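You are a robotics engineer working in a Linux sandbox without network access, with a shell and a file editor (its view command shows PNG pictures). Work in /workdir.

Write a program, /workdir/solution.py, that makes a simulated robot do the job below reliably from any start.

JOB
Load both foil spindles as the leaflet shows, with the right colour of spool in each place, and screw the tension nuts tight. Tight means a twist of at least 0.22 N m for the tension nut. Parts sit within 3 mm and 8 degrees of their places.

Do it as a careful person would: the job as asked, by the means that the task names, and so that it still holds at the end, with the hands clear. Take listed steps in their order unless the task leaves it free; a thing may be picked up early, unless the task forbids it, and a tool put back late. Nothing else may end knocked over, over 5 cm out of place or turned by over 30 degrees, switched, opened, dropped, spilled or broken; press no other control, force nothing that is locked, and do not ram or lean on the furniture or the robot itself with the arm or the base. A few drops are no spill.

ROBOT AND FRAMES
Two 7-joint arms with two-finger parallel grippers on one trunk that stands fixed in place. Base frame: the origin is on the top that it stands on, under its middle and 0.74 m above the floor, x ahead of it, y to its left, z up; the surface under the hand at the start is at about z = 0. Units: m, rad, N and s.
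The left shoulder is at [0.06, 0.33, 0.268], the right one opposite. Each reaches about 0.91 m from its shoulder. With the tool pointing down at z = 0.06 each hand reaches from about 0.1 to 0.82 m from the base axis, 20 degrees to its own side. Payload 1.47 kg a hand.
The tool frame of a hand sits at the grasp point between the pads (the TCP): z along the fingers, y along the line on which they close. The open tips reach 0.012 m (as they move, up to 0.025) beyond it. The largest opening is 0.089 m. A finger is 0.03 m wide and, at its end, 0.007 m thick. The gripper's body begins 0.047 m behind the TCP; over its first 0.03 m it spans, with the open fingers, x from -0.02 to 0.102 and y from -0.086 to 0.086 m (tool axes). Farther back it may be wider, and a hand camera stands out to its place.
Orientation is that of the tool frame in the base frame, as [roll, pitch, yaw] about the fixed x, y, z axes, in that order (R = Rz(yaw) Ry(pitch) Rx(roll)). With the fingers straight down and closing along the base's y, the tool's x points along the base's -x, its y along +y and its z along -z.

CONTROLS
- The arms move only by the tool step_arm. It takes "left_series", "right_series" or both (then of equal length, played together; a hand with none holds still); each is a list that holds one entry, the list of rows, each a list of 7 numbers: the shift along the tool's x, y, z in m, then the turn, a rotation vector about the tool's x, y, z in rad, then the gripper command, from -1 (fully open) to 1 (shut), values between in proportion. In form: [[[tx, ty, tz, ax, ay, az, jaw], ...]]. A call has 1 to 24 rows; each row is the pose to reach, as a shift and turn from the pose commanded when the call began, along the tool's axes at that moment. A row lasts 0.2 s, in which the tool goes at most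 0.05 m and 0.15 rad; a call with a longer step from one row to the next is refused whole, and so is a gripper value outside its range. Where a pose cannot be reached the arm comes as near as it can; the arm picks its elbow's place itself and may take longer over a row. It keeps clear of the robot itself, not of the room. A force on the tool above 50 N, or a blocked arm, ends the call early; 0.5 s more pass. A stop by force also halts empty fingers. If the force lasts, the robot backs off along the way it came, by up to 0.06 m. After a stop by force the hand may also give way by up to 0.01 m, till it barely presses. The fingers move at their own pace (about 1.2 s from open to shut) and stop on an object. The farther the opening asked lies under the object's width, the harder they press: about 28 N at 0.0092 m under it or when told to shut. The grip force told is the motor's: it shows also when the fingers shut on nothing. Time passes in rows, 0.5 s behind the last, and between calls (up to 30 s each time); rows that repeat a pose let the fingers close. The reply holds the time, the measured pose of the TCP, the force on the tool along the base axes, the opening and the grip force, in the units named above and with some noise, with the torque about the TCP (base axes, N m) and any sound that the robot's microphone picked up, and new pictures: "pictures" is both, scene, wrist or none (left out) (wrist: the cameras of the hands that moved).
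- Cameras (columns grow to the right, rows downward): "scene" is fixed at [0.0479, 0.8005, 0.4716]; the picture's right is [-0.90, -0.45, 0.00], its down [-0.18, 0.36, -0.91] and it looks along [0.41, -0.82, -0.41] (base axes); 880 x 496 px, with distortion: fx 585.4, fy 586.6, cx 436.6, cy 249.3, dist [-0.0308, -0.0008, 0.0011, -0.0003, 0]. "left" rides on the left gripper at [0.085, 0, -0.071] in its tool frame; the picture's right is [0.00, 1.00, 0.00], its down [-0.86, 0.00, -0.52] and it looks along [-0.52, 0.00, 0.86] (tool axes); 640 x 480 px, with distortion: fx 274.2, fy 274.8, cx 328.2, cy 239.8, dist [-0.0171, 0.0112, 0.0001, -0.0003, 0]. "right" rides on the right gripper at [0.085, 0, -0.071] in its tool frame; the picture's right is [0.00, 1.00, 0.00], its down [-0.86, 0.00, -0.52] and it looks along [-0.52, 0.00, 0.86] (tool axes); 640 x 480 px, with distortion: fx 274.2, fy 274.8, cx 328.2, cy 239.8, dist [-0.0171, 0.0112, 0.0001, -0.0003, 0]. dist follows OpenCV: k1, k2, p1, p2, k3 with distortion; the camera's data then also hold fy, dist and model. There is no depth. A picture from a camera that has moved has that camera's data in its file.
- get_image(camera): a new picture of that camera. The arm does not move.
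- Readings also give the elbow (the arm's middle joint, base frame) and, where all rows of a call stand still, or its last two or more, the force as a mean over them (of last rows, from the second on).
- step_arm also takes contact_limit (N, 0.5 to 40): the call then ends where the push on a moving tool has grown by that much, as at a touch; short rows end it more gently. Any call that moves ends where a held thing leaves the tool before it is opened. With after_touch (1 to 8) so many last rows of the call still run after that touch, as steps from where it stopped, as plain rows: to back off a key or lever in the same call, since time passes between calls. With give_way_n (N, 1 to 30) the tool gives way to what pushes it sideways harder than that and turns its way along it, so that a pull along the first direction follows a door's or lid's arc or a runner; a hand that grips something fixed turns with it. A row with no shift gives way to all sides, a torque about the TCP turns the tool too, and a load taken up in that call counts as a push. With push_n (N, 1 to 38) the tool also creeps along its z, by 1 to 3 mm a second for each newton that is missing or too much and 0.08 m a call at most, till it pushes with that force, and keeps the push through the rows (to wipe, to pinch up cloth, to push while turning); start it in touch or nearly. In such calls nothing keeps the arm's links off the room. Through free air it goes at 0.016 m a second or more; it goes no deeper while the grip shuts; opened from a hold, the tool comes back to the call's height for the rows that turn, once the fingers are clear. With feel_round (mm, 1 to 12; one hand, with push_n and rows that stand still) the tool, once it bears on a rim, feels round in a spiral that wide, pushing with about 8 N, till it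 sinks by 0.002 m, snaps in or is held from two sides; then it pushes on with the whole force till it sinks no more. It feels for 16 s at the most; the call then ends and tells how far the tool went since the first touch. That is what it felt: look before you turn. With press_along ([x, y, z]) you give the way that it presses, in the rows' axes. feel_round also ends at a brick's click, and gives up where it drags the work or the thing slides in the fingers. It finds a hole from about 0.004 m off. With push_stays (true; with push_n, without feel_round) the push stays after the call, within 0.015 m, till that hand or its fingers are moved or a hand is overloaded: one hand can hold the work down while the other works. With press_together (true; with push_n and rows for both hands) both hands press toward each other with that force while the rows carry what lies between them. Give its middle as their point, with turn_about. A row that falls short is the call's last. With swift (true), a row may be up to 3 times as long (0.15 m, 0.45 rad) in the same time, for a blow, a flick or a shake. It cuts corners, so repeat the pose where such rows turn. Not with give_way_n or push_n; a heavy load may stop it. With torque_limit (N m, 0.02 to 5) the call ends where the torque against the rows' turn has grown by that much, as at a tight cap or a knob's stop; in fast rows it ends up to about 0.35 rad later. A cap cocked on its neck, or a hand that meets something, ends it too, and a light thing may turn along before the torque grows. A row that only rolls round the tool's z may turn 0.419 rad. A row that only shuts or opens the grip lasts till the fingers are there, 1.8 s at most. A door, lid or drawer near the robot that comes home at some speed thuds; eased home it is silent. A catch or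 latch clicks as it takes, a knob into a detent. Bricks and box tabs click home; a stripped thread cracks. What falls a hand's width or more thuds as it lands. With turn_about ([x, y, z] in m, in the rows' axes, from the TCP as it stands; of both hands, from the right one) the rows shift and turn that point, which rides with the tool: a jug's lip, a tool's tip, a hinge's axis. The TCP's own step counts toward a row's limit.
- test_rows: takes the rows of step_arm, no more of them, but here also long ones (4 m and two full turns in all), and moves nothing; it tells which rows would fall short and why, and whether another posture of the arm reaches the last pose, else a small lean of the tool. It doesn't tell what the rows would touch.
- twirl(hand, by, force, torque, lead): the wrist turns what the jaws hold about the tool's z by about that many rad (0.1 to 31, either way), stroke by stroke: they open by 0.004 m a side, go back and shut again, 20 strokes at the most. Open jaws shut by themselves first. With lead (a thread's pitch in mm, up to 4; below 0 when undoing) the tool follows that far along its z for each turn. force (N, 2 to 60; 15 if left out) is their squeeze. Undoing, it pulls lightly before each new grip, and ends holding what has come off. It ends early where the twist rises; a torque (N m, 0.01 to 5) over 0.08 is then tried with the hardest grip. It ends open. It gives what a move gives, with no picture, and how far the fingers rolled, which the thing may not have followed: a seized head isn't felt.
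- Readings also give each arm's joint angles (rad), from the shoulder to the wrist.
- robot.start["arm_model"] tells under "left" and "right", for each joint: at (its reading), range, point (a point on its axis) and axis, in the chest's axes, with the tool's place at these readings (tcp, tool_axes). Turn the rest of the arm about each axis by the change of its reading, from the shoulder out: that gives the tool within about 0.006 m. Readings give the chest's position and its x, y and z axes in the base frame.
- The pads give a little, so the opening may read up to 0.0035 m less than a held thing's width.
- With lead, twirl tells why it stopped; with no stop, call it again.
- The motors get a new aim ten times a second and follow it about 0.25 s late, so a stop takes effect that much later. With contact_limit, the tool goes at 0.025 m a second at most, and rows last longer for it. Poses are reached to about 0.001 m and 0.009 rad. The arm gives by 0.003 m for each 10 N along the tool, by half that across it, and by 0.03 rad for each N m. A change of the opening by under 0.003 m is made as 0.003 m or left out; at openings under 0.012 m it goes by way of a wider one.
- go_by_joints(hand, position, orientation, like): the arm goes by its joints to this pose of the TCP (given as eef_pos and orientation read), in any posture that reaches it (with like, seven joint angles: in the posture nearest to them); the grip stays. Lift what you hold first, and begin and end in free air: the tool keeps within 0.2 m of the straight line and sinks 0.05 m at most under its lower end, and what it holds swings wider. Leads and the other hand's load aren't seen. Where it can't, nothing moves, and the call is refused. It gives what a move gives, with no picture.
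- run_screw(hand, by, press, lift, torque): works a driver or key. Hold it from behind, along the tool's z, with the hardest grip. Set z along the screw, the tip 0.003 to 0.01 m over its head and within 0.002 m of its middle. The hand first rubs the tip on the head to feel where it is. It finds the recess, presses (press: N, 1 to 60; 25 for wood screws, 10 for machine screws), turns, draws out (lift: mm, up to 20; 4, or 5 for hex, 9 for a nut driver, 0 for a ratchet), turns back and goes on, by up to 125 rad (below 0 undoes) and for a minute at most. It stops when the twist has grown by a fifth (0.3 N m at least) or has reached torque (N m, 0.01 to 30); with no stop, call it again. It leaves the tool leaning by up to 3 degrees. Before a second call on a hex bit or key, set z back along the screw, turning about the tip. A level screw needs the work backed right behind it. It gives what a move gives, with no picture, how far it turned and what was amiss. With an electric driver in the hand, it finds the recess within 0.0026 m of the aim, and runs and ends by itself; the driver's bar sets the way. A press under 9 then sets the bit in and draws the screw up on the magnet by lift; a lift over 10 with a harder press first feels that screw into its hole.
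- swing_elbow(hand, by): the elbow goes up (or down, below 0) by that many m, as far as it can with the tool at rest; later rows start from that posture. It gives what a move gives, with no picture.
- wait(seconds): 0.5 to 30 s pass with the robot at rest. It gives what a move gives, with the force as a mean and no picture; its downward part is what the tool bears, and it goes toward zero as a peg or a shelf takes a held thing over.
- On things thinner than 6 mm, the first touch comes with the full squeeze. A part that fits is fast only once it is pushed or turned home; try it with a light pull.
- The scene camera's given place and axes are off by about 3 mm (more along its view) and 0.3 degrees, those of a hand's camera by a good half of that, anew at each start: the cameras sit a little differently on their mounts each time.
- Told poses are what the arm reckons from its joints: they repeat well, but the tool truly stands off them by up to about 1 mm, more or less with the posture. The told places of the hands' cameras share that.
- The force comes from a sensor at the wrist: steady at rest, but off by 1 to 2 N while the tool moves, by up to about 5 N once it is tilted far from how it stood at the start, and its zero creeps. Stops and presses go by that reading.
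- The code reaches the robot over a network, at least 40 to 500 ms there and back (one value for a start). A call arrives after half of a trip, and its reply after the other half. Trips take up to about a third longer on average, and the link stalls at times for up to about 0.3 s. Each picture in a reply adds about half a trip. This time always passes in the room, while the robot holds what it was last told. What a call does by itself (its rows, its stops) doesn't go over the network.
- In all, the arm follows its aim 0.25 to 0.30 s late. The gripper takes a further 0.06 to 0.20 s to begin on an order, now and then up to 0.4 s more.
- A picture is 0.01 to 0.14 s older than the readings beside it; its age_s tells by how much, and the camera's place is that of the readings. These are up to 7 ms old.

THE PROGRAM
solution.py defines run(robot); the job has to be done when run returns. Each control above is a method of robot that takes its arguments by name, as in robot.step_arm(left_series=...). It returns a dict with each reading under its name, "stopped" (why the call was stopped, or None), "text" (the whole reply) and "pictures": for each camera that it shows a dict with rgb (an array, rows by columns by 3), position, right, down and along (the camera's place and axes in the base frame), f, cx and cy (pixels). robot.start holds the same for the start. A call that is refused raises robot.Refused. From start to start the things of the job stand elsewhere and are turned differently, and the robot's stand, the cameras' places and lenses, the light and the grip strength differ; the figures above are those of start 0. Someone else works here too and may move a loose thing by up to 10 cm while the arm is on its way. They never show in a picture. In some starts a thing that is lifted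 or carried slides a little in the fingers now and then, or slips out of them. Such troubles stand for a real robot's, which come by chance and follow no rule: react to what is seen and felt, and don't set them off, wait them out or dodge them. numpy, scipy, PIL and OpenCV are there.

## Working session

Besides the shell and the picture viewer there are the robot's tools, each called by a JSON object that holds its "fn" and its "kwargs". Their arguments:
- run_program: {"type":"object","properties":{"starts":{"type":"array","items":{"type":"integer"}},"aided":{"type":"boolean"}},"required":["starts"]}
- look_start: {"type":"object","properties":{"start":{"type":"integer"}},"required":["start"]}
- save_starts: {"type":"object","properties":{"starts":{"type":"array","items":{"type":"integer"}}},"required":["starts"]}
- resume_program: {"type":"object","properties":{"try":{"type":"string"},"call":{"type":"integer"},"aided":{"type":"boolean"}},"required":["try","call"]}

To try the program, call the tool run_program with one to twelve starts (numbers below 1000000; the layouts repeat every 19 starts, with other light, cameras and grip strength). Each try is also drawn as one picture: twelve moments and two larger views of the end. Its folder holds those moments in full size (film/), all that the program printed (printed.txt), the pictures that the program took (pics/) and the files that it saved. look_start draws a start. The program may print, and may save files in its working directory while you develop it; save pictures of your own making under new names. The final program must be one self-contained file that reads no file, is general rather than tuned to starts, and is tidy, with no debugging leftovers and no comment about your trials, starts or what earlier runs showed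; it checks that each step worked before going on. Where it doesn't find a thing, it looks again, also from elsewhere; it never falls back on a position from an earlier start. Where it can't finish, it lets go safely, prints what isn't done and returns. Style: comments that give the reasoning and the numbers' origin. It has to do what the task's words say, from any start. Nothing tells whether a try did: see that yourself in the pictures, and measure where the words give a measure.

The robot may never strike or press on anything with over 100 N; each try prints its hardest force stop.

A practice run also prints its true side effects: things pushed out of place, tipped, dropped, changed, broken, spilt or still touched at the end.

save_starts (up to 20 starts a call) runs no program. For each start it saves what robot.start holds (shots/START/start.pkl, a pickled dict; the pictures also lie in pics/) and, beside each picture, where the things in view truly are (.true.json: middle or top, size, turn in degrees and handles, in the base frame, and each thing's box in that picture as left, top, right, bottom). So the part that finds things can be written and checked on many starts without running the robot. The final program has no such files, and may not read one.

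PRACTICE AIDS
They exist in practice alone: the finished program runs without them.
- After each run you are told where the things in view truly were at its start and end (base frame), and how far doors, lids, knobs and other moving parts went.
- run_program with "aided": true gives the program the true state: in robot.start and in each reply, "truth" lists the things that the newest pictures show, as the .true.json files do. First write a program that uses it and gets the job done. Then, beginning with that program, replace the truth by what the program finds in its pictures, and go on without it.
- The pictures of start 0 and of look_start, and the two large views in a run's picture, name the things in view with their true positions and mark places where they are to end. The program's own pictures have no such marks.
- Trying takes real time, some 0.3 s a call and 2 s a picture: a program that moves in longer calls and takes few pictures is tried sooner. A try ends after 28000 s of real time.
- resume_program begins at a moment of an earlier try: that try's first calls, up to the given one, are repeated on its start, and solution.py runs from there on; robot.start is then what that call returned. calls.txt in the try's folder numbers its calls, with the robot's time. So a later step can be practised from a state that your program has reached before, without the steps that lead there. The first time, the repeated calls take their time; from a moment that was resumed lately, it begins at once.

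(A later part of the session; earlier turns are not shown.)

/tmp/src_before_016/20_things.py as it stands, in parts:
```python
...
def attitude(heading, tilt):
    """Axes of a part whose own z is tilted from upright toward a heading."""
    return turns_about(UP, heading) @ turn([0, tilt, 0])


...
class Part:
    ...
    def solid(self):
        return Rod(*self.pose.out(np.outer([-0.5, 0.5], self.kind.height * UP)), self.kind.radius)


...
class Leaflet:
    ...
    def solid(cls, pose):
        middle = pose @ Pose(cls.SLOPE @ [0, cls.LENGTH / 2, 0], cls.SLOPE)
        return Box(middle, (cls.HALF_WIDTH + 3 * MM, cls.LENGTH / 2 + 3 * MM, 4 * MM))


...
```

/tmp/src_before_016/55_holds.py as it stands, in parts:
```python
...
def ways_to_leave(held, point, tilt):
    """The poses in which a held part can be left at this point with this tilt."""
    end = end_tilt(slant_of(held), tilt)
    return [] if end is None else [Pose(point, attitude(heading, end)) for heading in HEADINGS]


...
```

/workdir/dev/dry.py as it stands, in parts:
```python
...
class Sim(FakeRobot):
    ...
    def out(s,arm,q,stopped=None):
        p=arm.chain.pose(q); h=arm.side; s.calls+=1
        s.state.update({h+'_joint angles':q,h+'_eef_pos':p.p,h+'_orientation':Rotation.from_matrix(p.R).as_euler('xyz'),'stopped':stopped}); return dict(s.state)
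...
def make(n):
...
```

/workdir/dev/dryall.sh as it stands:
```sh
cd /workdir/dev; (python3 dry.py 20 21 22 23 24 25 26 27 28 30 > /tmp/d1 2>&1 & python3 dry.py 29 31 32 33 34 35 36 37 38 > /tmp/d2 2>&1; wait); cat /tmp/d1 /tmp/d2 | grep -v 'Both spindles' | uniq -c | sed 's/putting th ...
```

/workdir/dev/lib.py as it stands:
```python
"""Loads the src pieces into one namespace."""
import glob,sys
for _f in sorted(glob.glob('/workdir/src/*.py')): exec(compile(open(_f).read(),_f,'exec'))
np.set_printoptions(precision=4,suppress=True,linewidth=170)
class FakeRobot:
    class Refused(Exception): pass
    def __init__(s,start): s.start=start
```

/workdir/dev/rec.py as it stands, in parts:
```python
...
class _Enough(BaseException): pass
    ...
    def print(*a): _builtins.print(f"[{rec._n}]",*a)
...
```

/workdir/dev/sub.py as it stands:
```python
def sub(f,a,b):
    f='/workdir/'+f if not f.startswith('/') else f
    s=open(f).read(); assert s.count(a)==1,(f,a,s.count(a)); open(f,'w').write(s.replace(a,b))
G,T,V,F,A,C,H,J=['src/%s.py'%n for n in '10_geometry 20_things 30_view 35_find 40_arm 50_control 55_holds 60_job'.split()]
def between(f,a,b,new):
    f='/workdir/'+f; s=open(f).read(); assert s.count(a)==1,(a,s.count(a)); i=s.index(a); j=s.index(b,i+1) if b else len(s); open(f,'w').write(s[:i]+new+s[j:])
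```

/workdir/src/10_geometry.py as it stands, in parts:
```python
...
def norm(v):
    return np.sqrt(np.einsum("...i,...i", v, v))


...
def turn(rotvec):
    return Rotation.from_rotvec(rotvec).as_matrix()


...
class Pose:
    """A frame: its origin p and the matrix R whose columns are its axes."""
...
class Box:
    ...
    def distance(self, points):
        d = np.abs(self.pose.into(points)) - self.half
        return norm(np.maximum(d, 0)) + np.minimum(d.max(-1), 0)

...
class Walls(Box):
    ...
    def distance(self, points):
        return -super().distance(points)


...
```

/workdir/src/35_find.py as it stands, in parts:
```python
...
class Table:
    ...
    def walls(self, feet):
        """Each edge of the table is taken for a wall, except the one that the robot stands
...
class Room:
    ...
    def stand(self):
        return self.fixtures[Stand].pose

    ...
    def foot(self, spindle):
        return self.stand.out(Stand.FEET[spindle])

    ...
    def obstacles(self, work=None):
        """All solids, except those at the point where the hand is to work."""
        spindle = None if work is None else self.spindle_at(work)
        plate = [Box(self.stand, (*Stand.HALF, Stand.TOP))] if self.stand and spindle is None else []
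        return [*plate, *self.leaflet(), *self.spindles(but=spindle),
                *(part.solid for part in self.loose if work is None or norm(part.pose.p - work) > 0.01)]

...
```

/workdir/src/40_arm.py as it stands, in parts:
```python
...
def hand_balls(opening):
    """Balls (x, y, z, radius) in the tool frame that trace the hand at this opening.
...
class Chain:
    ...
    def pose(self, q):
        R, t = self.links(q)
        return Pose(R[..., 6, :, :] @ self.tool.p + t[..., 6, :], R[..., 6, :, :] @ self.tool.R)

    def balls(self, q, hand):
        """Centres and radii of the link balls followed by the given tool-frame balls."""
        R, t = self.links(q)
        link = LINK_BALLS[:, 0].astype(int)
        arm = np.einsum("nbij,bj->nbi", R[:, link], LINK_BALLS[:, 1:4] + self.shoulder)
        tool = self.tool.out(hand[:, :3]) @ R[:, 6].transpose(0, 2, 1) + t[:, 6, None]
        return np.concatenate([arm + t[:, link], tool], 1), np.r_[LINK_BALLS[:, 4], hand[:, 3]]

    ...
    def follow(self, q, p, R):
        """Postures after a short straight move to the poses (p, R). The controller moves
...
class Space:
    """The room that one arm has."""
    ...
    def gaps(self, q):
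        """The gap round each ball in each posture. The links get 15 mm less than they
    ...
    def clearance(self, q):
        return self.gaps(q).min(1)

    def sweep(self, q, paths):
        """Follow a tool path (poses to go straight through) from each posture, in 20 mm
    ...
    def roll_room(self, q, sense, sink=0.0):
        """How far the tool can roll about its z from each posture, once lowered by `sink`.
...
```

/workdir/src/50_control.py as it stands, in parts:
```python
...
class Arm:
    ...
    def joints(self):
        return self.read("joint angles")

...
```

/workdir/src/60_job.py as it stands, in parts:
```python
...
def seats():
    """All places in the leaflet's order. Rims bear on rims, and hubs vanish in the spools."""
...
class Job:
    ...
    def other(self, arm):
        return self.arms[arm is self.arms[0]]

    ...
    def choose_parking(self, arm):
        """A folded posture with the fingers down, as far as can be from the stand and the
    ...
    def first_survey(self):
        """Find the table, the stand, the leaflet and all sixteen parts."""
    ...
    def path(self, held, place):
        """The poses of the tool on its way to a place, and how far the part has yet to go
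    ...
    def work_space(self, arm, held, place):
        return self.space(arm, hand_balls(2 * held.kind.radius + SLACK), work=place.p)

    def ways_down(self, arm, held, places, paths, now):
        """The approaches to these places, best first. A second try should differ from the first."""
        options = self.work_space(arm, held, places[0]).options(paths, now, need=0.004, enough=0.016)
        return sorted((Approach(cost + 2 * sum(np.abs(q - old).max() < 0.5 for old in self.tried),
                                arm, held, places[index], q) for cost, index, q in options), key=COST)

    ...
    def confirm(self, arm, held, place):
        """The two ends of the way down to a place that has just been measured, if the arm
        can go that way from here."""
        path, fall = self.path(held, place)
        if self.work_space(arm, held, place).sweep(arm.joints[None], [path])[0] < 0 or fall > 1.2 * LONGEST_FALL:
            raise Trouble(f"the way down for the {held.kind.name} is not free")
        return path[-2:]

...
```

```bash
cd /workdir/dev && python3 - <<'E'
from sub import *
sub(J,'''        if self.work_space(arm, held, place).sweep(arm.joints[None], [path])[0] < 0 or fall > 1.2 * LONGEST_FALL:
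''','''        clearance = self.work_space(arm, held, place).sweep(arm.joints[None], [path[-2:]])[0]
        if clearance < 0 or fall > 1.2 * LONGEST_FALL:
''')
E
cat > t44.py <<'E'
from dry import *
for n in map(int,sys.argv[1:]):
    sim,job=make(n); job.first_survey(); room=job.room; room.loose=[]
    for s in seats(): room.stacks[s.spindle].append(Part(s.kind,Pose(room.foot(s.spindle)+s.height*UP,attitude(0,s.tilt))))
    print('==',n,[a.chain.shoulder for a in job.arms],room.foot(0),room.foot(1),room.fixtures[Leaflet].pose.p)
    for sp in (0,1):
        places=ways_to_leave(NUT_HOLD,room.foot(sp)+NUT_START*UP,0); paths=[job.path(NUT_HOLD,p)[0][-2:] for p in places]
        for arm in job.arms:
            space=job.work_space(arm,NUT_HOLD,places[0]); ways=job.ways_down(arm,NUT_HOLD,places,paths,arm.joints)
            print(sp,arm.side,'dist %.3f'%norm((room.foot(sp)-arm.chain.shoulder)[:2]),len(ways))
            if not ways: continue
            q=np.array([w.posture for w in ways]); a,b=space.roll_room(q,1,0.025),space.roll_room(q,-1,0.025)
            for k in np.argsort([w.cost+12/(s+.01) for w,s in zip(ways,a+b)])[:3]:
                why=[]
                for sense,r in((1,a[k]),(-1,b[k])):
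                    qq=q[k:k+1]; tool=arm.chain.pose(qq)
                    for ang in np.arange(0,r+0.3,0.2): qq,fine=arm.chain.follow(qq,tool.p-0.025*UP,tool.R@turn(sense*ang*UP))
                    g=space.gaps(qq)[0]; why.append((round(r,1),bool(fine[0]),int(g.argmin()),round(g.min()*1e3),qq[0].round(2).tolist()))
                print('   ',k,'%.1f'%ways[k].cost,q[k].round(1),*why)
E
python3 t44.py 22 36 29 23 | sed 's/np.float64//g' | cut -c1-250
```

```text
== 22 [array([0.0598, 0.33  , 0.268 ]), array([ 0.06 , -0.33 ,  0.268])] [ 0.105  -0.1545  0.    ] [ 0.2279 -0.138   0.    ] [0.4186 0.2286 0.    ]
0 left dist 0.487 0
0 right dist 0.181 34
    4 2.7 [ 0.8 -0.5  0.3  2.5 -3.  -1.1  1. ] ((1.6), True, 27, 5, [0.26, -0.65, 0.68, 2.6, -2.71, -1.11, 2.43]) ((0.0), False, 32, 35, [0.9, -0.45, 0.3, 2.57, -2.99, -1.01, 0.88])
    18 3.3 [ 0.8 -0.5  0.3  2.5 -3.  -1.1  1.3] ((1.6), True, 47, 4, [0.23, -0.67, 0.7, 2.61, -2.69, -1.12, 2.66]) ((0.0), False, 26, 27, [0.86, -0.46, 0.32, 2.57, -2.98, -1.02, 1.13])
    25 4.0 [ 1.8 -0.5 -0.3  2.5  3.  -1.1 -1.5] ((0.0), False, 46, 20, [1.76, -0.46, -0.31, 2.57, 2.98, -1.02, -1.37]) ((1.6), True, 27, 4, [2.4, -0.66, -0.69, 2.6, 2.69, -1.12, -2.91])
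1 left dist 0.497 0
1 right dist 0.255 96
    10 0.8 [ 0.8 -0.8  0.   2.7  0.   1.2 -0.2] ((3.4), False, 32, 36, [-0.01, -1.02, 0.73, 2.74, 0.62, 1.34, 2.82]) ((3.2), False, 52, 45, [1.61, -0.95, -0.66, 2.75, -0.55, 1.28, -3.09])
    11 0.8 [ 0.8 -0.8  0.1  2.7  0.   1.2  0. ] ((3.2), False, 32, 38, [0.0, -1.01, 0.72, 2.74, 0.61, 1.33, 2.89]) ((3.4), False, 52, 42, [1.62, -0.96, -0.67, 2.74, -0.56, 1.29, -3.02])
    12 0.9 [ 0.8 -0.8  0.1  2.7  0.1  1.2  0.3] ((3.0), False, 32, 40, [0.02, -1.0, 0.71, 2.74, 0.61, 1.33, 2.96]) ((3.8), False, 52, 46, [1.68, -1.0, -0.71, 2.74, -0.6, 1.32, -3.11])
== 36 [array([0.0599, 0.3301, 0.2681]), array([ 0.0601, -0.3299,  0.2681])] [ 0.1368 -0.1734  0.    ] [ 0.2608 -0.1743  0.    ] [0.4479 0.2476 0.    ]
0 left dist 0.509 0
0 right dist 0.174 15
    2 2.9 [ 0.6 -0.5  0.3  2.5 -3.  -1.1  2.1] ((1.0), False, 47, 4, [0.23, -0.6, 0.57, 2.61, -2.79, -1.08, 3.05]) ((0.0), False, 26, 18, [0.68, -0.48, 0.3, 2.59, -2.98, -1.02, 1.97])
    14 5.0 [ 0.6 -0.5  0.3  2.5 -3.  -1.1  1.3] ((1.2), True, 27, 2, [0.17, -0.62, 0.61, 2.62, -2.76, -1.09, 2.42]) ((0.0), False, 26, 20, [0.69, -0.48, 0.29, 2.59, -2.98, -1.02, 1.19])
    3 2.9 [ 0.6 -0.5  0.3  2.5 -2.9 -1.1  2.4] ((0.6), False, 47, 8, [0.32, -0.57, 0.52, 2.6, -2.83, -1.06, 2.99]) ((0.2), False, 26, 22, [0.71, -0.48, 0.28, 2.59, -2.99, -1.02, 2.05])
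1 left dist 0.543 81
    0 0.2 [ 0.9  0.3  0.3  1.8 -0.1  1.1 -2.7] ((0.2), False, 8, 22, [0.87, 0.29, 0.35, 1.8, -0.11, 1.07, -3.06]) ((5.6), False, 8, 16, [1.5, 0.29, -0.35, 1.8, 0.11, 1.07, 2.99])
    1 0.3 [ 1.   0.3  0.2  1.8 -0.1  1.1 -2.4] ((0.4), False, 8, 21, [0.95, 0.28, 0.27, 1.8, -0.08, 1.07, -3.01]) ((5.4), False, 8, 15, [1.58, 0.3, -0.43, 1.8, 0.14, 1.07, 3.03])
    2 0.5 [ 1.1  0.3  0.1  1.8 -0.   1.1 -2.2] ((0.8), False, 8, 21, [1.01, 0.28, 0.2, 1.8, -0.06, 1.07, -3.17]) ((5.2), False, 7, 14, [1.67, 0.31, -0.54, 1.8, 0.18, 1.08, 3.06])
1 right dist 0.254 96
    12 0.9 [ 0.6 -0.8  0.1  2.7  0.1  1.2  0.1] ((3.2), False, 3, 28, [-0.2, -1.03, 0.73, 2.74, 0.63, 1.35, 2.95]) ((3.6), False, 2, 12, [1.46, -0.99, -0.69, 2.74, -0.58, 1.31, -3.12])
    11 0.8 [ 0.6 -0.8  0.   2.7  0.   1.2 -0.2] ((3.2), False, 3, 32, [-0.17, -1.01, 0.71, 2.74, 0.6, 1.33, 2.71]) ((3.2), False, 2, 19, [1.4, -0.95, -0.65, 2.75, -0.54, 1.28, -3.02])
    8 0.7 [ 0.6 -0.8  0.1  2.7  0.   1.2 -0.7] ((3.2), False, 3, 29, [-0.2, -1.02, 0.73, 2.74, 0.62, 1.34, 2.17]) ((2.6), False, 2, 43, [1.24, -0.87, -0.52, 2.76, -0.42, 1.21, -3.07])
== 29 [array([0.06  , 0.3301, 0.2682]), array([ 0.06  , -0.3299,  0.2682])] [ 0.2762 -0.0867  0.    ] [ 0.1851 -0.1709  0.    ] [0.5445 0.0756 0.    ]
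0 left dist 0.470 15
    1 2.3 [ 0.6  0.6  0.8  1.4  2.7 -1.3 -0.2] ((3.2), False, 9, 5, [0.37, 1.03, 1.47, 1.49, 2.12, -1.52, -3.15]) ((1.8), False, 5, 18, [0.92, 0.56, 0.28, 1.4, 2.98, -1.2, 1.64])
    5 2.5 [ 0.6  0.6  0.8  1.4  2.7 -1.3  0.4] ((3.0), True, 9, 5, [0.37, 1.02, 1.46, 1.49, 2.13, -1.52, -2.43]) ((2.0), False, 5, 18, [0.92, 0.56, 0.27, 1.39, 2.99, -1.2, 2.36])
    4 2.5 [ 0.6  0.6  0.8  1.4  2.7 -1.3 -0.4] ((2.8), False, 9, 5, [0.38, 1.0, 1.43, 1.49, 2.15, -1.5, -3.03]) ((2.0), False, 5, 18, [0.92, 0.56, 0.28, 1.4, 2.98, -1.2, 1.58])
0 right dist 0.325 80
    4 0.2 [ 0.7 -0.5  0.1  2.5  0.1  1.1 -1.8] ((5.4), False, 3, 0, [-0.38, -0.96, 1.02, 2.52, 0.8, 1.35, 3.13]) ((1.2), False, 50, 77, [0.96, -0.46, -0.11, 2.59, -0.05, 1.01, -3.13])
    2 0.1 [ 0.9 -0.5 -0.   2.5 -0.   1.1 -2. ] ((5.4), False, 3, 28, [-0.19, -0.77, 0.91, 2.55, 0.63, 1.2, 3.03]) ((1.0), False, 50, 77, [1.11, -0.47, -0.25, 2.59, -0.13, 1.02, -3.12])
    0 0.1 [ 0.9 -0.5 -0.1  2.5 -0.   1.1 -2.3] ((5.6), False, 3, 30, [-0.17, -0.75, 0.9, 2.55, 0.61, 1.19, 2.98]) ((0.6), False, 50, 77, [1.09, -0.47, -0.23, 2.59, -0.12, 1.01, -2.99])
1 left dist 0.516 0
1 right dist 0.202 55
    8 2.2 [-0.3 -0.7  0.8  2.5 -2.7 -1.2  2.2] ((1.0), False, 2, -2, [-0.65, -0.95, 0.92, 2.6, -2.41, -1.33, 3.08]) ((2.2), False, 32, 9, [0.41, -0.38, 0.37, 2.51, -2.98, -1.0, 0.37])
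    10 2.2 [-0.3 -0.7  0.8  2.5 -2.6 -1.2  2.5] ((0.6), False, 2, 10, [-0.57, -0.86, 0.9, 2.59, -2.47, -1.26, 3.04]) ((2.4), False, 32, 15, [0.45, -0.38, 0.34, 2.51, -2.99, -1.0, 0.44])
    7 2.1 [-0.4 -0.7  0.8  2.5 -2.6 -1.2  1.9] ((0.8), True, 2, 1, [-0.63, -0.93, 0.91, 2.6, -2.42, -1.31, 2.64]) ((2.0), True, 32, 2, [0.32, -0.4, 0.43, 2.51, -2.95, -1.0, 0.25])
== 23 [array([0.0599, 0.3301, 0.2678]), array([ 0.0601, -0.3299,  0.2678])] [ 0.1628 -0.1431  0.    ] [ 0.229  -0.0383  0.    ] [0.4925 0.2408 0.    ]
0 left dist 0.484 0
0 right dist 0.213 86
    23 1.8 [ 2.4 -0.7 -0.8  2.5  2.6 -1.2 -2.1] ((2.4), False, 52, 9, [1.6, -0.35, -0.41, 2.47, 2.98, -0.99, -0.03]) ((1.2), False, 26, 24, [2.73, -1.04, -0.96, 2.58, 2.34, -1.4, -3.06])
    27 1.8 [ 2.3 -0.7 -0.8  2.5  2.6 -1.2 -1.8] ((2.4), False, 32, 13, [1.58, -0.34, -0.4, 2.47, 2.98, -0.99, 0.23]) ((1.2), False, 26, 36, [2.71, -1.02, -0.96, 2.58, 2.35, -1.38, -2.82])
    20 1.8 [ 2.4 -0.7 -0.8  2.5  2.6 -1.2 -2.3] ((2.6), False, 52, 11, [1.57, -0.34, -0.39, 2.47, 2.99, -0.99, -0.1]) ((0.8), False, 26, 31, [2.65, -0.94, -0.96, 2.57, 2.39, -1.33, -3.01])
1 left dist 0.405 94
    0 0.1 [ 0.9 -0.2  0.3  2.3  0.1  1.1 -2.3] ((0.6), False, 8, 51, [0.92, -0.17, 0.21, 2.34, 0.04, 0.98, -3.1]) ((5.4), False, 8, 44, [0.26, -0.26, 0.84, 2.33, 0.23, 1.0, 3.16])
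    1 0.1 [ 1.  -0.2  0.2  2.3  0.   1.1 -2.6] ((0.4), False, 8, 52, [1.02, -0.17, 0.12, 2.34, 0.02, 0.97, -3.14]) ((5.6), False, 8, 46, [0.43, -0.22, 0.68, 2.33, 0.17, 0.99, 3.14])
    2 0.1 [ 1.1 -0.2  0.1  2.3  0.   1.1 -2. ] ((0.8), False, 8, 52, [1.14, -0.17, -0.0, 2.34, -0.0, 0.97, -3.0]) ((5.0), False, 8, 48, [0.62, -0.19, 0.5, 2.33, 0.11, 0.98, 3.11])
1 right dist 0.337 96
    0 0.1 [ 1.2 -0.4 -0.2  2.5 -0.1  1.1 -2.6] ((5.8), True, 3, 41, [0.12, -0.62, 0.84, 2.53, 0.5, 1.12, 2.95]) ((0.4), False, 37, 63, [1.32, -0.43, -0.26, 2.55, -0.12, 1.01, -3.12])
    4 0.2 [ 1.  -0.4  0.1  2.5  0.   1.1 -1.6] ((5.0), False, 3, 37, [0.02, -0.7, 0.92, 2.52, 0.59, 1.17, 3.13]) ((1.4), False, 37, 63, [1.26, -0.42, -0.2, 2.55, -0.1, 1.0, -3.09])
    1 0.2 [ 1.2 -0.4 -0.1  2.5 -0.   1.1 -2.3] ((5.6), False, 3, 40, [0.1, -0.64, 0.86, 2.53, 0.52, 1.13, 3.0]) ((0.6), False, 37, 63, [1.3, -0.42, -0.24, 2.55, -0.11, 1.0, -3.06])
```

{"fn": "look_start", "kwargs": {"start": 36}}

```text
time_s: 0.0
left_eef_pos: [0.4398, 0.1441, 0.2694]
left_orientation: [3.142, 0.0, 3.141]
left_contact_force: [0.0, 0.0, 0.0]
left_moment: [0.0, 0.0, 0.0]
left_gripper_width: 0.0888
left_grip_force: 0.1
left_joint angles: [0.698, -0.185, -0.225, 2.114, -0.044, 1.208, -2.649]
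left_elbow: [0.0649, 0.341, 0.565]
right_eef_pos: [0.3988, -0.2862, 0.3334]
right_orientation: [3.141, -0.002, 3.141]
right_contact_force: [0.0, 0.0, 0.0]
right_moment: [0.0, 0.0, 0.0]
right_gripper_width: 0.0888
right_grip_force: 0.1
right_joint angles: [1.48, -0.916, -0.838, 2.128, -0.635, 1.702, -2.351]
right_elbow: [0.0798, -0.5442, 0.4738]
chest position: [-0.0, 0.0001, 0.2681]
chest axes: [[1.0, 0.0004, 0.0], [-0.0004, 1.0, 0.0], [0.0, 0.0, 1.0]]
head pan, tilt: [-0.26, 1.112]
pictures: runs/017_start36/pics/000_scene.png, runs/017_start36/pics/000_right.png, runs/017_start36/pics/000_left.png
```

View /workdir/runs/017_start36/pics/000_scene.png

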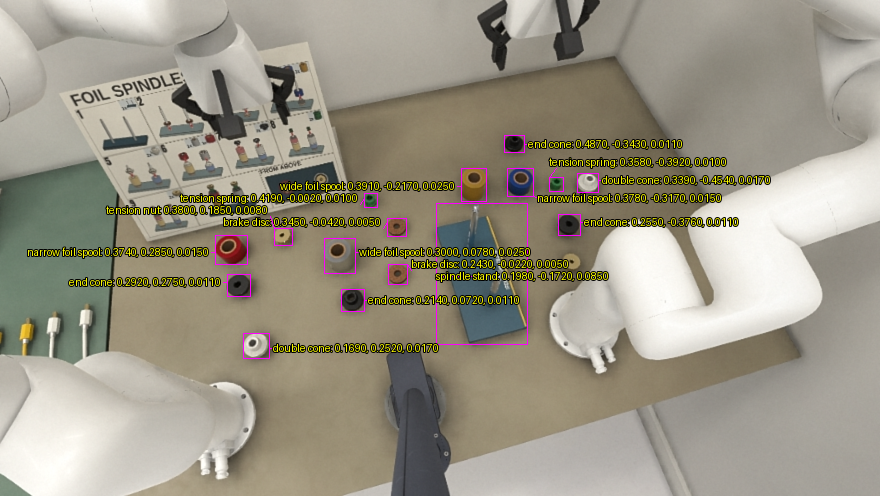

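```bash
cd /workdir/dev && python3 - <<'E'
from sub import *
between(A,'# Balls that cover the links','def fingertip','''# Balls that cover the links: (link, x, y, z, radius), from the shoulder with all joints
# at zero. The housings of shoulder and elbow bulge sideways, so they get pairs.
LINK_BALLS = np.array([
    *[(1, 0, side * 0.05, z, r) for side in (-1, 1) for z, r in ((0, 0.075), (0.09, 0.062))],
    (1, 0, 0, 0.19, 0.062), *[(2, 0.052, side * 0.05, 0.293, 0.068) for side in (-1, 1)],
    (3, -0.02, 0, 0.36, 0.095), (3, -0.025, 0, 0.43, 0.055), (4, -0.025, 0, 0.48, 0.05),
    (4, -0.025, -0.03, 0.52, 0.05), (4, -0.025, -0.065, 0.57, 0.045),
    (4, -0.025, -0.06, 0.635, 0.052), (5, -0.03, 0, 0.635, 0.052),
    (5, -0.101, 0, 0.625, 0.05), (5, -0.101, 0, 0.665, 0.045), (5, -0.101, 0, 0.70, 0.043)])
UPPER_ARM, FOREARM, WRIST = range(5), (8, 9), 10    # which of these balls cover what


''')
between(A,"        # The arm's own shoulder is a capsule","        gap[:, :links] -= 0.015",'''        # Wrist and hand can meet their own column and upper arm, the hand also its forearm.
        outer, tool = centres[:, WRIST:], centres[:, links:]
        gap[:, WRIST:] = np.min([gap[:, WRIST:], *(solid.distance(outer) for solid in self.chain.column),
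                                 *(norm(outer - centres[:, i, None]) - radii[i] for i in UPPER_ARM)], 0)
        gap[:, links:] = np.min([gap[:, links:], *(norm(tool - centres[:, i, None]) - radii[i] for i in FOREARM)], 0)
''')
between(J,"        shoulder = other.chain.shoulder\n","    def present_space",'''        solids = [self.room.table.walls([each.chain.shoulder for each in self.arms]), *self.room.obstacles(work)]
        return Space(arm.chain, hand, solids, [*MAST, *other.chain.column], (centres[0], radii),
                     floor=0.08 if self.room.furnished else LOOKOUT)

''')
between(J,"    def choose_parking(","    # ---- Looking",'''    def choose_parking(self, arm):
        """A folded posture with the fingers down, as far as can be from the stand and the
        other arm. It must crowd no wall, and should leave room for a hand over each spindle."""
        q = np.array([[q1, q2, 0, bend - q2, 0, np.pi - bend, 0] for q1, q2, bend in product(
            np.linspace(-2, 2, 21), (0.2, 0, -0.3, -0.55, -0.8), (1.0, 1.25, 1.5, 1.75))])
        space = self.space(arm, hand_balls(MAX_OPENING), other_at=np.zeros(7))
        (centres, radii), tools = arm.chain.balls(q, space.hand), arm.chain.pose(q).p
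        aside = np.min([norm((centres - self.room.foot(i))[..., :2]) - radii for i in (0, 1)], (0, 2))
        away = norm(tools - self.room.stand.p) + norm(tools - self.other(arm).chain.shoulder)
        return q[np.argmax(100 * np.minimum(space.clearance(q), 0.02) + 10 * np.minimum(aside, 0.16)
                           + away - 2 * norm(tools - arm.chain.shoulder) - 9 * (tools[:, 2] < 0.25))]

''')
E
sed -i "s/print('==',n,\[a.chain.shoulder for a in job.arms\]/print('==',n,[q.round(1) for q in job.parking.values()]/; s/a+b)\])\[:3\]/a+b)])[:1]/" t44.py
python3 t44.py 22 36 29 23 | sed 's/np.float64//g' | cut -c1-250
cat > t45.py <<'E'
from dry import *
for n in range(20,39):
    sim,job=make(n); job.first_survey()
    print(n%19,*[(q[[0,1,3]].round(1).tolist(),a.chain.pose(q).p.round(2).tolist(),round(1e3*job.space(a,hand_balls(.089)).clearance(q[None])[0])) for a,q in job.parking.items()])
E
python3 t45.py
```

```text
== 22 [array([-0.4, -0.8,  0. ,  1.8,  0. ,  2.1,  0. ]), array([-1.6, -0.3,  0. ,  1.3,  0. ,  2.1,  0. ])] [ 0.105  -0.1545  0.    ] [ 0.2279 -0.138   0.    ] [0.4186 0.2286 0.    ]
0 left dist 0.487 0
0 right dist 0.181 34
    4 2.7 [ 0.8 -0.5  0.3  2.5 -3.  -1.1  1. ] ((1.6), True, 31, 5, [0.26, -0.65, 0.68, 2.6, -2.71, -1.11, 2.43]) ((0.0), False, 36, 35, [0.9, -0.45, 0.3, 2.57, -2.99, -1.01, 0.88])
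1 left dist 0.497 96
    0 0.2 [ 0.9  0.1  0.3  2.  -0.   1.1 -2.7] ((0.2), False, 12, 33, [0.92, 0.13, 0.32, 2.0, -0.05, 1.02, -3.06]) ((5.6), False, 12, 31, [1.26, 0.13, -0.04, 2.0, 0.01, 1.02, 3.09])
1 right dist 0.255 96
    10 0.8 [ 0.8 -0.8  0.   2.7  0.   1.2 -0.2] ((3.4), False, 36, 36, [-0.01, -1.02, 0.73, 2.74, 0.62, 1.34, 2.82]) ((3.2), False, 56, 45, [1.61, -0.95, -0.66, 2.75, -0.55, 1.28, -3.09])
== 36 [array([-0.6, -0.8,  0. ,  1.8,  0. ,  2.1,  0. ]), array([-0.8, -0.8,  0. ,  2. ,  0. ,  1.9,  0. ])] [ 0.1368 -0.1734  0.    ] [ 0.2608 -0.1743  0.    ] [0.4479 0.2476 0.    ]
0 left dist 0.509 0
0 right dist 0.174 15
    2 2.9 [ 0.6 -0.5  0.3  2.5 -3.  -1.1  2.1] ((1.0), False, 51, 4, [0.23, -0.6, 0.57, 2.61, -2.79, -1.08, 3.05]) ((0.0), False, 30, 18, [0.68, -0.48, 0.3, 2.59, -2.98, -1.02, 1.97])
1 left dist 0.543 84
    0 0.1 [ 1.1  0.3  0.1  1.8 -0.   1.1 -2.2] ((0.8), False, 30, 30, [1.01, 0.28, 0.2, 1.8, -0.06, 1.07, -3.17]) ((5.2), False, 11, 23, [1.67, 0.31, -0.54, 1.8, 0.18, 1.08, 3.06])
1 right dist 0.254 96
    12 0.9 [ 0.6 -0.8  0.1  2.7  0.1  1.2  0.1] ((3.2), False, 7, 28, [-0.2, -1.03, 0.73, 2.74, 0.63, 1.35, 2.95]) ((3.6), False, 5, 37, [1.46, -0.99, -0.69, 2.74, -0.58, 1.31, -3.12])
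== 29 [array([-1.4, -0.8,  0. ,  2.3,  0. ,  1.6,  0. ]), array([-0.2, -0.8,  0. ,  1.8,  0. ,  2.1,  0. ])] [ 0.2762 -0.0867  0.    ] [ 0.1851 -0.1709  0.    ] [0.5445 0.0756 0.    ]
0 left dist 0.470 73
    0 0.2 [ 1.4  0.  -0.3  2.1  0.   1.1 -2.3] ((0.6), False, 30, 62, [1.37, 0.04, -0.28, 2.11, 0.01, 0.99, -3.12]) ((5.2), False, 30, 63, [1.5, 0.04, -0.41, 2.11, 0.02, 0.99, 3.07])
0 right dist 0.325 86
    4 0.2 [ 0.7 -0.5  0.1  2.5  0.1  1.1 -1.8] ((5.4), False, 7, 0, [-0.38, -0.96, 1.02, 2.52, 0.8, 1.35, 3.13]) ((1.2), False, 54, 77, [0.96, -0.46, -0.11, 2.59, -0.05, 1.01, -3.13])
1 left dist 0.516 55
    1 1.2 [ 1.9  0.2 -0.7  1.9  0.1  1.1  1.2] ((1.6), True, 56, 2, [1.75, 0.21, -0.46, 1.92, 0.11, 1.04, -0.55]) ((1.8), False, 30, 8, [2.16, 0.29, -0.91, 1.91, 0.27, 1.06, 3.14])
1 right dist 0.202 55
    8 2.2 [-0.3 -0.7  0.8  2.5 -2.7 -1.2  2.2] ((1.0), False, 6, 3, [-0.65, -0.95, 0.92, 2.6, -2.41, -1.33, 3.08]) ((2.2), False, 36, 9, [0.41, -0.38, 0.37, 2.51, -2.98, -1.0, 0.37])
== 23 [array([-0.6, -0.8,  0. ,  1.8,  0. ,  2.1,  0. ]), array([-0.8, -0.8,  0. ,  2.3,  0. ,  1.6,  0. ])] [ 0.1628 -0.1431  0.    ] [ 0.229  -0.0383  0.    ] [0.4925 0.2408 0.    ]
0 left dist 0.484 20
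    7 3.5 [ 0.1  0.2  1.3  2.  -0.2  1.1  0.2] ((0.0), True, 56, 0, [0.16, 0.27, 1.28, 2.04, -0.3, 1.04, 0.07]) ((2.8), False, 12, 9, [0.53, 0.13, 0.85, 2.05, -0.11, 1.01, 3.13])
0 right dist 0.213 86
    23 1.8 [ 2.4 -0.7 -0.8  2.5  2.6 -1.2 -2.1] ((2.4), False, 56, 9, [1.6, -0.35, -0.41, 2.47, 2.98, -0.99, -0.03]) ((1.2), False, 30, 24, [2.73, -1.04, -0.96, 2.58, 2.34, -1.4, -3.06])
1 left dist 0.405 95
    0 0.1 [ 0.9 -0.2  0.3  2.3  0.1  1.1 -2.3] ((0.6), False, 12, 50, [0.92, -0.17, 0.21, 2.34, 0.04, 0.98, -3.1]) ((5.4), False, 12, 44, [0.26, -0.26, 0.84, 2.33, 0.23, 1.0, 3.16])
1 right dist 0.337 96
    0 0.1 [ 1.2 -0.4 -0.2  2.5 -0.1  1.1 -2.6] ((5.8), True, 7, 41, [0.12, -0.62, 0.84, 2.53, 0.5, 1.12, 2.95]) ((0.4), False, 41, 63, [1.32, -0.43, -0.26, 2.55, -0.12, 1.01, -3.12])
1 ([-0.8, -0.8, 2.3], [0.23, 0.5, 0.36], 34) ([-0.8, -0.8, 2.0], [0.2, -0.48, 0.44], 29)
2 ([-0.6, -0.8, 2.0], [0.23, 0.44, 0.44], 35) ([-2.0, -0.8, 2.0], [-0.02, -0.51, 0.44], 23)
3 ([-0.4, -0.8, 1.8], [0.2, 0.39, 0.51], 20) ([-1.6, -0.3, 1.3], [0.05, -0.62, 0.57], 23)
4 ([-0.6, -0.8, 1.8], [0.18, 0.41, 0.51], 27) ([-0.8, -0.8, 2.3], [0.23, -0.5, 0.36], 34)
5 ([-1.8, -0.8, 2.3], [0.01, 0.56, 0.36], 47) ([-0.2, -0.8, 1.8], [0.21, -0.36, 0.51], 20)
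6 ([-0.6, -0.8, 1.8], [0.18, 0.41, 0.51], 27) ([-2.0, -0.8, 2.3], [-0.04, -0.55, 0.36], 39)
7 ([-0.6, -0.8, 1.8], [0.18, 0.41, 0.51], 27) ([-2.0, -0.8, 2.3], [-0.04, -0.55, 0.36], 47)
8 ([-0.2, -0.8, 1.8], [0.21, 0.36, 0.51], 21) ([-2.0, -0.8, 2.3], [-0.04, -0.55, 0.36], 61)
9 ([-2.0, -0.8, 2.3], [-0.04, 0.55, 0.36], 23) ([-0.6, -0.8, 1.8], [0.18, -0.41, 0.51], 26)
10 ([-1.4, -0.8, 2.3], [0.1, 0.57, 0.36], 34) ([-0.2, -0.8, 1.8], [0.21, -0.36, 0.51], 52)
11 ([-2.0, -0.8, 2.3], [-0.04, 0.55, 0.36], 23) ([-0.6, -0.8, 1.8], [0.18, -0.41, 0.51], 27)
12 ([-2.0, -0.8, 2.3], [-0.04, 0.55, 0.36], 28) ([-0.6, -0.8, 1.8], [0.18, -0.41, 0.51], 27)
13 ([-0.2, -0.8, 1.8], [0.21, 0.36, 0.51], 21) ([-2.0, -0.8, 2.3], [-0.04, -0.55, 0.36], 61)
14 ([-2.0, -0.8, 1.8], [-0.0, 0.47, 0.51], 57) ([-2.0, -0.8, 1.8], [-0.0, -0.47, 0.51], 25)
15 ([-0.2, -0.8, 1.8], [0.21, 0.36, 0.51], 21) ([-2.0, -0.3, 1.3], [-0.06, -0.59, 0.57], 44)
16 ([-0.6, -0.8, 2.0], [0.23, 0.44, 0.44], 35) ([-2.0, -0.8, 2.0], [-0.02, -0.51, 0.44], 23)
17 ([-0.6, -0.8, 1.8], [0.18, 0.41, 0.51], 27) ([-0.8, -0.8, 2.0], [0.2, -0.48, 0.44], 29)
18 ([-2.0, -0.8, 2.3], [-0.04, 0.55, 0.36], 23) ([-0.6, -0.8, 2.0], [0.23, -0.44, 0.44], 24)
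0 ([-0.6, -0.8, 1.8], [0.18, 0.41, 0.51], 27) ([-2.0, -0.8, 2.3], [-0.04, -0.55, 0.36], 39)
```

```bash
cd /workdir/dev && cat > t46.py <<'E'
from dry import *
for n in map(int,sys.argv[1:]):
    sim,job=make(n); job.first_survey(); room=job.room; room.loose=[]
    for s in seats(): room.stacks[s.spindle].append(Part(s.kind,Pose(room.foot(s.spindle)+s.height*UP,attitude(0,s.tilt))))
    L,R=job.arms; sp=int(np.argmin([norm(room.foot(i)-R.chain.shoulder) for i in (0,1)]))
    w=room.table.walls([a.chain.shoulder for a in job.arms]); print(n,'walls',w.pose.out(np.array([[1,1,0],[1,-1,0],[-1,-1,0],[-1,1,0]])*w.half)[:,:2].round(2).tolist())
    places=ways_to_leave(NUT_HOLD,room.foot(sp)+NUT_START*UP,0); paths=[job.path(NUT_HOLD,p)[0][-2:] for p in places]
    q=np.array([[q1,q2,0,b-q2,0,np.pi-b,0] for q1,q2,b in product(np.linspace(-2,2,21),(0.2,0,-0.3,-0.55,-0.8),(0.5,0.75,1.0,1.25,1.5))])
    space=job.space(R,hand_balls(.089),other_at=np.zeros(7)); c=space.clearance(q); C,r=R.chain.balls(q,space.hand)
    aside=np.min([norm((C-room.foot(i))[...,:2])-r for i in(0,1)],(0,2))
    ok=np.flatnonzero(c>0.015)
    for k in ok[np.argsort(-aside[ok])][:14:2]:
        job.parking[R]=q[k]; s=job.work_space(L,NUT_HOLD,places[0]); ways=job.ways_down(L,NUT_HOLD,places,paths,L.joints)[:12]
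        Q=np.array([w.posture for w in ways]); st=s.roll_room(Q,1,0.025)+s.roll_room(Q,-1,0.025) if ways else [0]
        print(q[k][[0,1,3]].round(2),R.chain.pose(q[k]).p.round(2),round(c[k],3),round(aside[k],3),len(ways),ways and round(ways[0].cost,1),round(max(st),1))
E
python3 t46.py 22 36 29 23 | sed 's/np.float64//g' | cut -c1-250
```

```text
22 walls [[0.64, 0.5], [0.65, -0.74], [-0.44, -0.75], [-0.45, 0.49]]
[-1.8  0.2  0.3] [-0.   -0.6   0.64] 0.037 0.112 12 0.3 2.4
[-2.   0.2  0.3] [-0.06 -0.59  0.64] 0.041 0.104 12 0.3 2.8
[-2.    0.    0.75] [-0.07 -0.61  0.62] 0.04 0.104 12 0.3 2.8
[-1.6  0.   0.5] [ 0.05 -0.55  0.65] 0.041 0.102 12 0.3 2.4
[-1.4  0.2  0.3] [ 0.11 -0.61  0.64] 0.031 0.092 12 0.3 2.4
[ 0.8 -0.8  1.3] [ 0.06 -0.33  0.6 ] 0.041 0.087 12 1.1 2.8
[-1.2  0.   0.5] [ 0.14 -0.54  0.65] 0.041 0.082 12 1.3 1.2
36 walls [[0.7, 0.53], [0.7, -0.7], [-0.45, -0.7], [-0.45, 0.53]]
[-2.   0.   0.5] [-0.03 -0.53  0.65] 0.041 0.1 12 0.3 2.8
[-1.6  0.   0.5] [ 0.05 -0.55  0.65] 0.033 0.085 12 1.0 2.6
[ 0.6 -0.8  1.3] [ 0.06 -0.33  0.6 ] 0.041 0.081 12 1.1 2.2
[ 0.8 -0.8  1.3] [ 0.06 -0.33  0.6 ] 0.041 0.074 12 0.2 3.4
[ 1.4 -0.8  1.3] [ 0.06 -0.33  0.6 ] 0.041 0.072 12 0.2 2.6
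[ 0.6  -0.55  1.05] [ 0.11 -0.29  0.64] 0.041 0.07 12 1.1 2.2
[ 1.2 -0.8  1.3] [ 0.06 -0.33  0.6 ] 0.041 0.067 12 0.2 2.6
29 walls [[0.86, 0.09], [0.0, -0.77], [-0.7, -0.07], [0.16, 0.79]]
[-2.   0.   0.5] [-0.03 -0.53  0.65] 0.037 0.122 12 0.1 6.0
[-1.8  0.   0.5] [ 0.01 -0.55  0.65] 0.041 0.112 12 0.1 2.0
[ 0.4 -0.8  1.3] [ 0.06 -0.33  0.6 ] 0.041 0.109 12 0.1 3.6
[ 0.6 -0.8  1.3] [ 0.06 -0.33  0.6 ] 0.041 0.1 12 0.1 4.0
[ 0.2  -0.55  2.05] [ 0.36 -0.27  0.4 ] 0.029 0.099 12 0.1 3.4
[ 0.8 -0.8  1.3] [ 0.06 -0.33  0.6 ] 0.037 0.095 12 0.1 6.0
[ 1.6  -0.55  1.05] [ 0.06 -0.27  0.64] 0.041 0.093 12 0.2 3.0
23 walls [[0.7, 0.52], [0.7, -0.7], [-0.45, -0.7], [-0.45, 0.52]]
[-2.   0.   0.5] [-0.03 -0.53  0.65] 0.041 0.139 12 0.2 5.8
[-1.6  0.   0.5] [ 0.05 -0.55  0.65] 0.033 0.12 12 0.2 6.0
[ 1.6 -0.8  1.3] [ 0.06 -0.33  0.6 ] 0.041 0.118 12 0.2 2.2
[ 0.4 -0.8  1.3] [ 0.06 -0.33  0.6 ] 0.041 0.111 12 0.2 3.2
[ 0.8 -0.8  1.3] [ 0.06 -0.33  0.6 ] 0.041 0.11 12 0.2 6.0
[ 1.2 -0.8  1.3] [ 0.06 -0.33  0.6 ] 0.041 0.106 12 0.2 5.8
[ 0.4  -0.55  1.05] [ 0.12 -0.31  0.64] 0.041 0.104 12 0.2 3.2
```

```bash
cd /workdir/dev && python3 - <<'E'
from sub import *
sub(J,"(0.2, 0, -0.3, -0.55, -0.8), (1.0, 1.25, 1.5, 1.75))","(0.2, 0, -0.3, -0.55, -0.8), np.linspace(0.5, 1.75, 6))")
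sub(J,"10 * np.minimum(aside, 0.16)","20 * np.minimum(aside, 0.13)")
E
python3 t44.py 22 36 29 23 | sed 's/np.float64//g' | cut -c1-100 | grep -A1 left; python3 t45.py | grep '0\.6[0-9]*\], [0-9]*)'; time bash dryall.sh
```

```text
0 left dist 0.487 73
    14 1.1 [ 0.8  0.1  0.7  2.  -0.1  1.1  0.7] ((0.4), True, 56, 2, [0.72, 0.13, 0.79, 2.04, -0.11,
--
1 left dist 0.497 96
    0 0.2 [ 0.9  0.1  0.3  2.  -0.   1.1 -2.7] ((0.2), False, 2, 40, [0.92, 0.13, 0.32, 2.0, -0.05, 
--
0 left dist 0.509 62
    12 1.0 [ 2.1  0.2 -0.8  1.9  0.1  1.1  0.3] ((0.2), True, 56, 1, [2.07, 0.21, -0.7, 1.95, 0.16, 
--
1 left dist 0.543 84
    0 0.1 [ 1.1  0.3  0.1  1.8 -0.   1.1 -2.2] ((0.8), False, 12, 48, [1.01, 0.28, 0.2, 1.8, -0.06, 
--
0 left dist 0.470 73
    0 0.2 [ 1.4  0.  -0.3  2.1  0.   1.1 -2.3] ((0.6), False, 30, 62, [1.37, 0.04, -0.28, 2.11, 0.01
--
1 left dist 0.516 81
    0 0.1 [ 1.3  0.2  0.   1.9 -0.   1.1 -2.1] ((0.8), False, 14, 30, [1.23, 0.19, 0.1, 1.92, -0.02,
--
0 left dist 0.484 89
    0 0.2 [ 1.1  0.1  0.3  2.  -0.   1.1 -2.6] ((0.4), False, 16, 35, [1.05, 0.09, 0.31, 2.05, -0.03
--
1 left dist 0.405 95
    0 0.1 [ 0.9 -0.2  0.3  2.3  0.1  1.1 -2.3] ((0.6), False, 11, 57, [0.92, -0.17, 0.21, 2.34, 0.04
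3 ([-0.4, -0.8, 1.8], [0.2, 0.39, 0.51], 20) ([-1.8, 0.2, 0.3], [-0.0, -0.6, 0.64], 37)
4 ([-0.6, -0.8, 1.8], [0.18, 0.41, 0.51], 27) ([-1.8, 0.0, 0.5], [0.01, -0.55, 0.65], 40)
10 ([-1.4, -0.8, 2.3], [0.1, 0.57, 0.36], 34) ([-2.0, 0.0, 0.5], [-0.03, -0.53, 0.65], 37)
17 ([-0.6, -0.8, 1.8], [0.18, 0.41, 0.51], 27) ([-2.0, 0.0, 0.5], [-0.03, -0.53, 0.65], 41)
 1 == 20 1
 1 r l-43/2.7 l l-43/2.8 lr l20/1.3  r58/2.9 lll r-30/3.8 lll N2.0 l58/1.2  N2.2 | cpu 50 sim 647 calls 307
 1 == 21 2
 1  r58/1.3  r58/1.6 rrrrrrrrrrrrr N2.2r N2.3 | cpu 26 sim 588 calls 287
 1 == 22 3
 5 brake disc left: no free way for the right arm
 5 clearing the right hand: no free way for the right arm
 1 Not done: brake disc left spindle; putting the brake disc on the right spindle; putting the end cone on the left spindle; putting the end cone on the right spindle; putting the gold spool on the left spindle; putting the blue spool on the right spindle
 1 lllll | cpu 132 sim 5 calls 2
 1 == 23 4
 1 r r40/1.6 r r58/1.7 rr r58/1.1 rrrrrrrr N2.5r N2.1 | cpu 33 sim 578 calls 274
 1 == 24 5
 1 l l40/1.7 llllrllllllll N2.3l N2.2 | cpu 26 sim 580 calls 278
 1 == 25 6
 1 rrrrrrrrlllrrll N2.6r N2.2 | cpu 38 sim 643 calls 310
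 1 == 26 7
 1 rlrrrrr l58/1.5 lllrr r49/3.3 r N2.4r N2.2 | cpu 48 sim 639 calls 310
 1 == 27 8
 1  r58/1.3 rlrrrrrrrrrrrr N2.2r N2.2 | cpu 29 sim 595 calls 286
 1 == 28 9
 5 silver spool right: no silver spool is to be seen
 1 Not done: silver spool right spindle; putting the end cone on the left spindle; putting the end cone on the right spindle; putting the tension spring on the left spindle; putting the tension spring on the right spindle; putting the tension nut on the l
 1 lr r40/1.6  r-43/2.5 rrrrl | cpu 28 sim 296 calls 145
 1 == 30 11
 1 lrl r58/1.6 lllllllrlrr N2.2r N2.2 | cpu 50 sim 675 calls 328
 1 == 29 10
 1  r40/2.5  r-43/3.5 r r49/4.1  r-30/1.2  r-30/2.0 rrrrr r-30/0.8 r r-43/4.0 l N2.3 r-43/1.8  N2.7 | cpu 84 sim 684 calls 333
 1 == 31 12
 1 r r58/1.5 r r58/1.5 rrrrlllllll N2.2r N2.2 | cpu 34 sim 615 calls 295
 1 == 32 13
 1  r49/1.3 rr r40/1.5 rrrrrrrrrrr N2.3r N2.1 | cpu 25 sim 565 calls 275
 1 == 33 14
 1 rrr l40/3.3 lr r-43/0.9 llllllll N2.2l N2.2 | cpu 34 sim 610 calls 293
 1 == 34 15
 1 rrrrrrrrlllrlrr N2.1 r0/0.4  N2.0 | cpu 25 sim 595 calls 287
 1 == 35 16
 1 ll l58/0.9 lrrrrllrrlrr N2.2r N2.3 | cpu 37 sim 639 calls 309
 1 == 36 17
 1 ll r40/1.7  l40/2.0 lr l-43/0.7 r l0/1.1 rrrrrr N4.8 r-30/1.4  N2.1 | cpu 43 sim 660 calls 320
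 1 == 37 18
 1 r l-43/2.2 lrrrll l0/0.5 llllll N2.3r N2.2 | cpu 43 sim 634 calls 310
 1 == 38 0
 1 lrllrrrrrllrrrl N2.2r N2.2 | cpu 33 sim 638 calls 308
real	7m40.912s
user	13m30.345s
sys	0m0.667s
```

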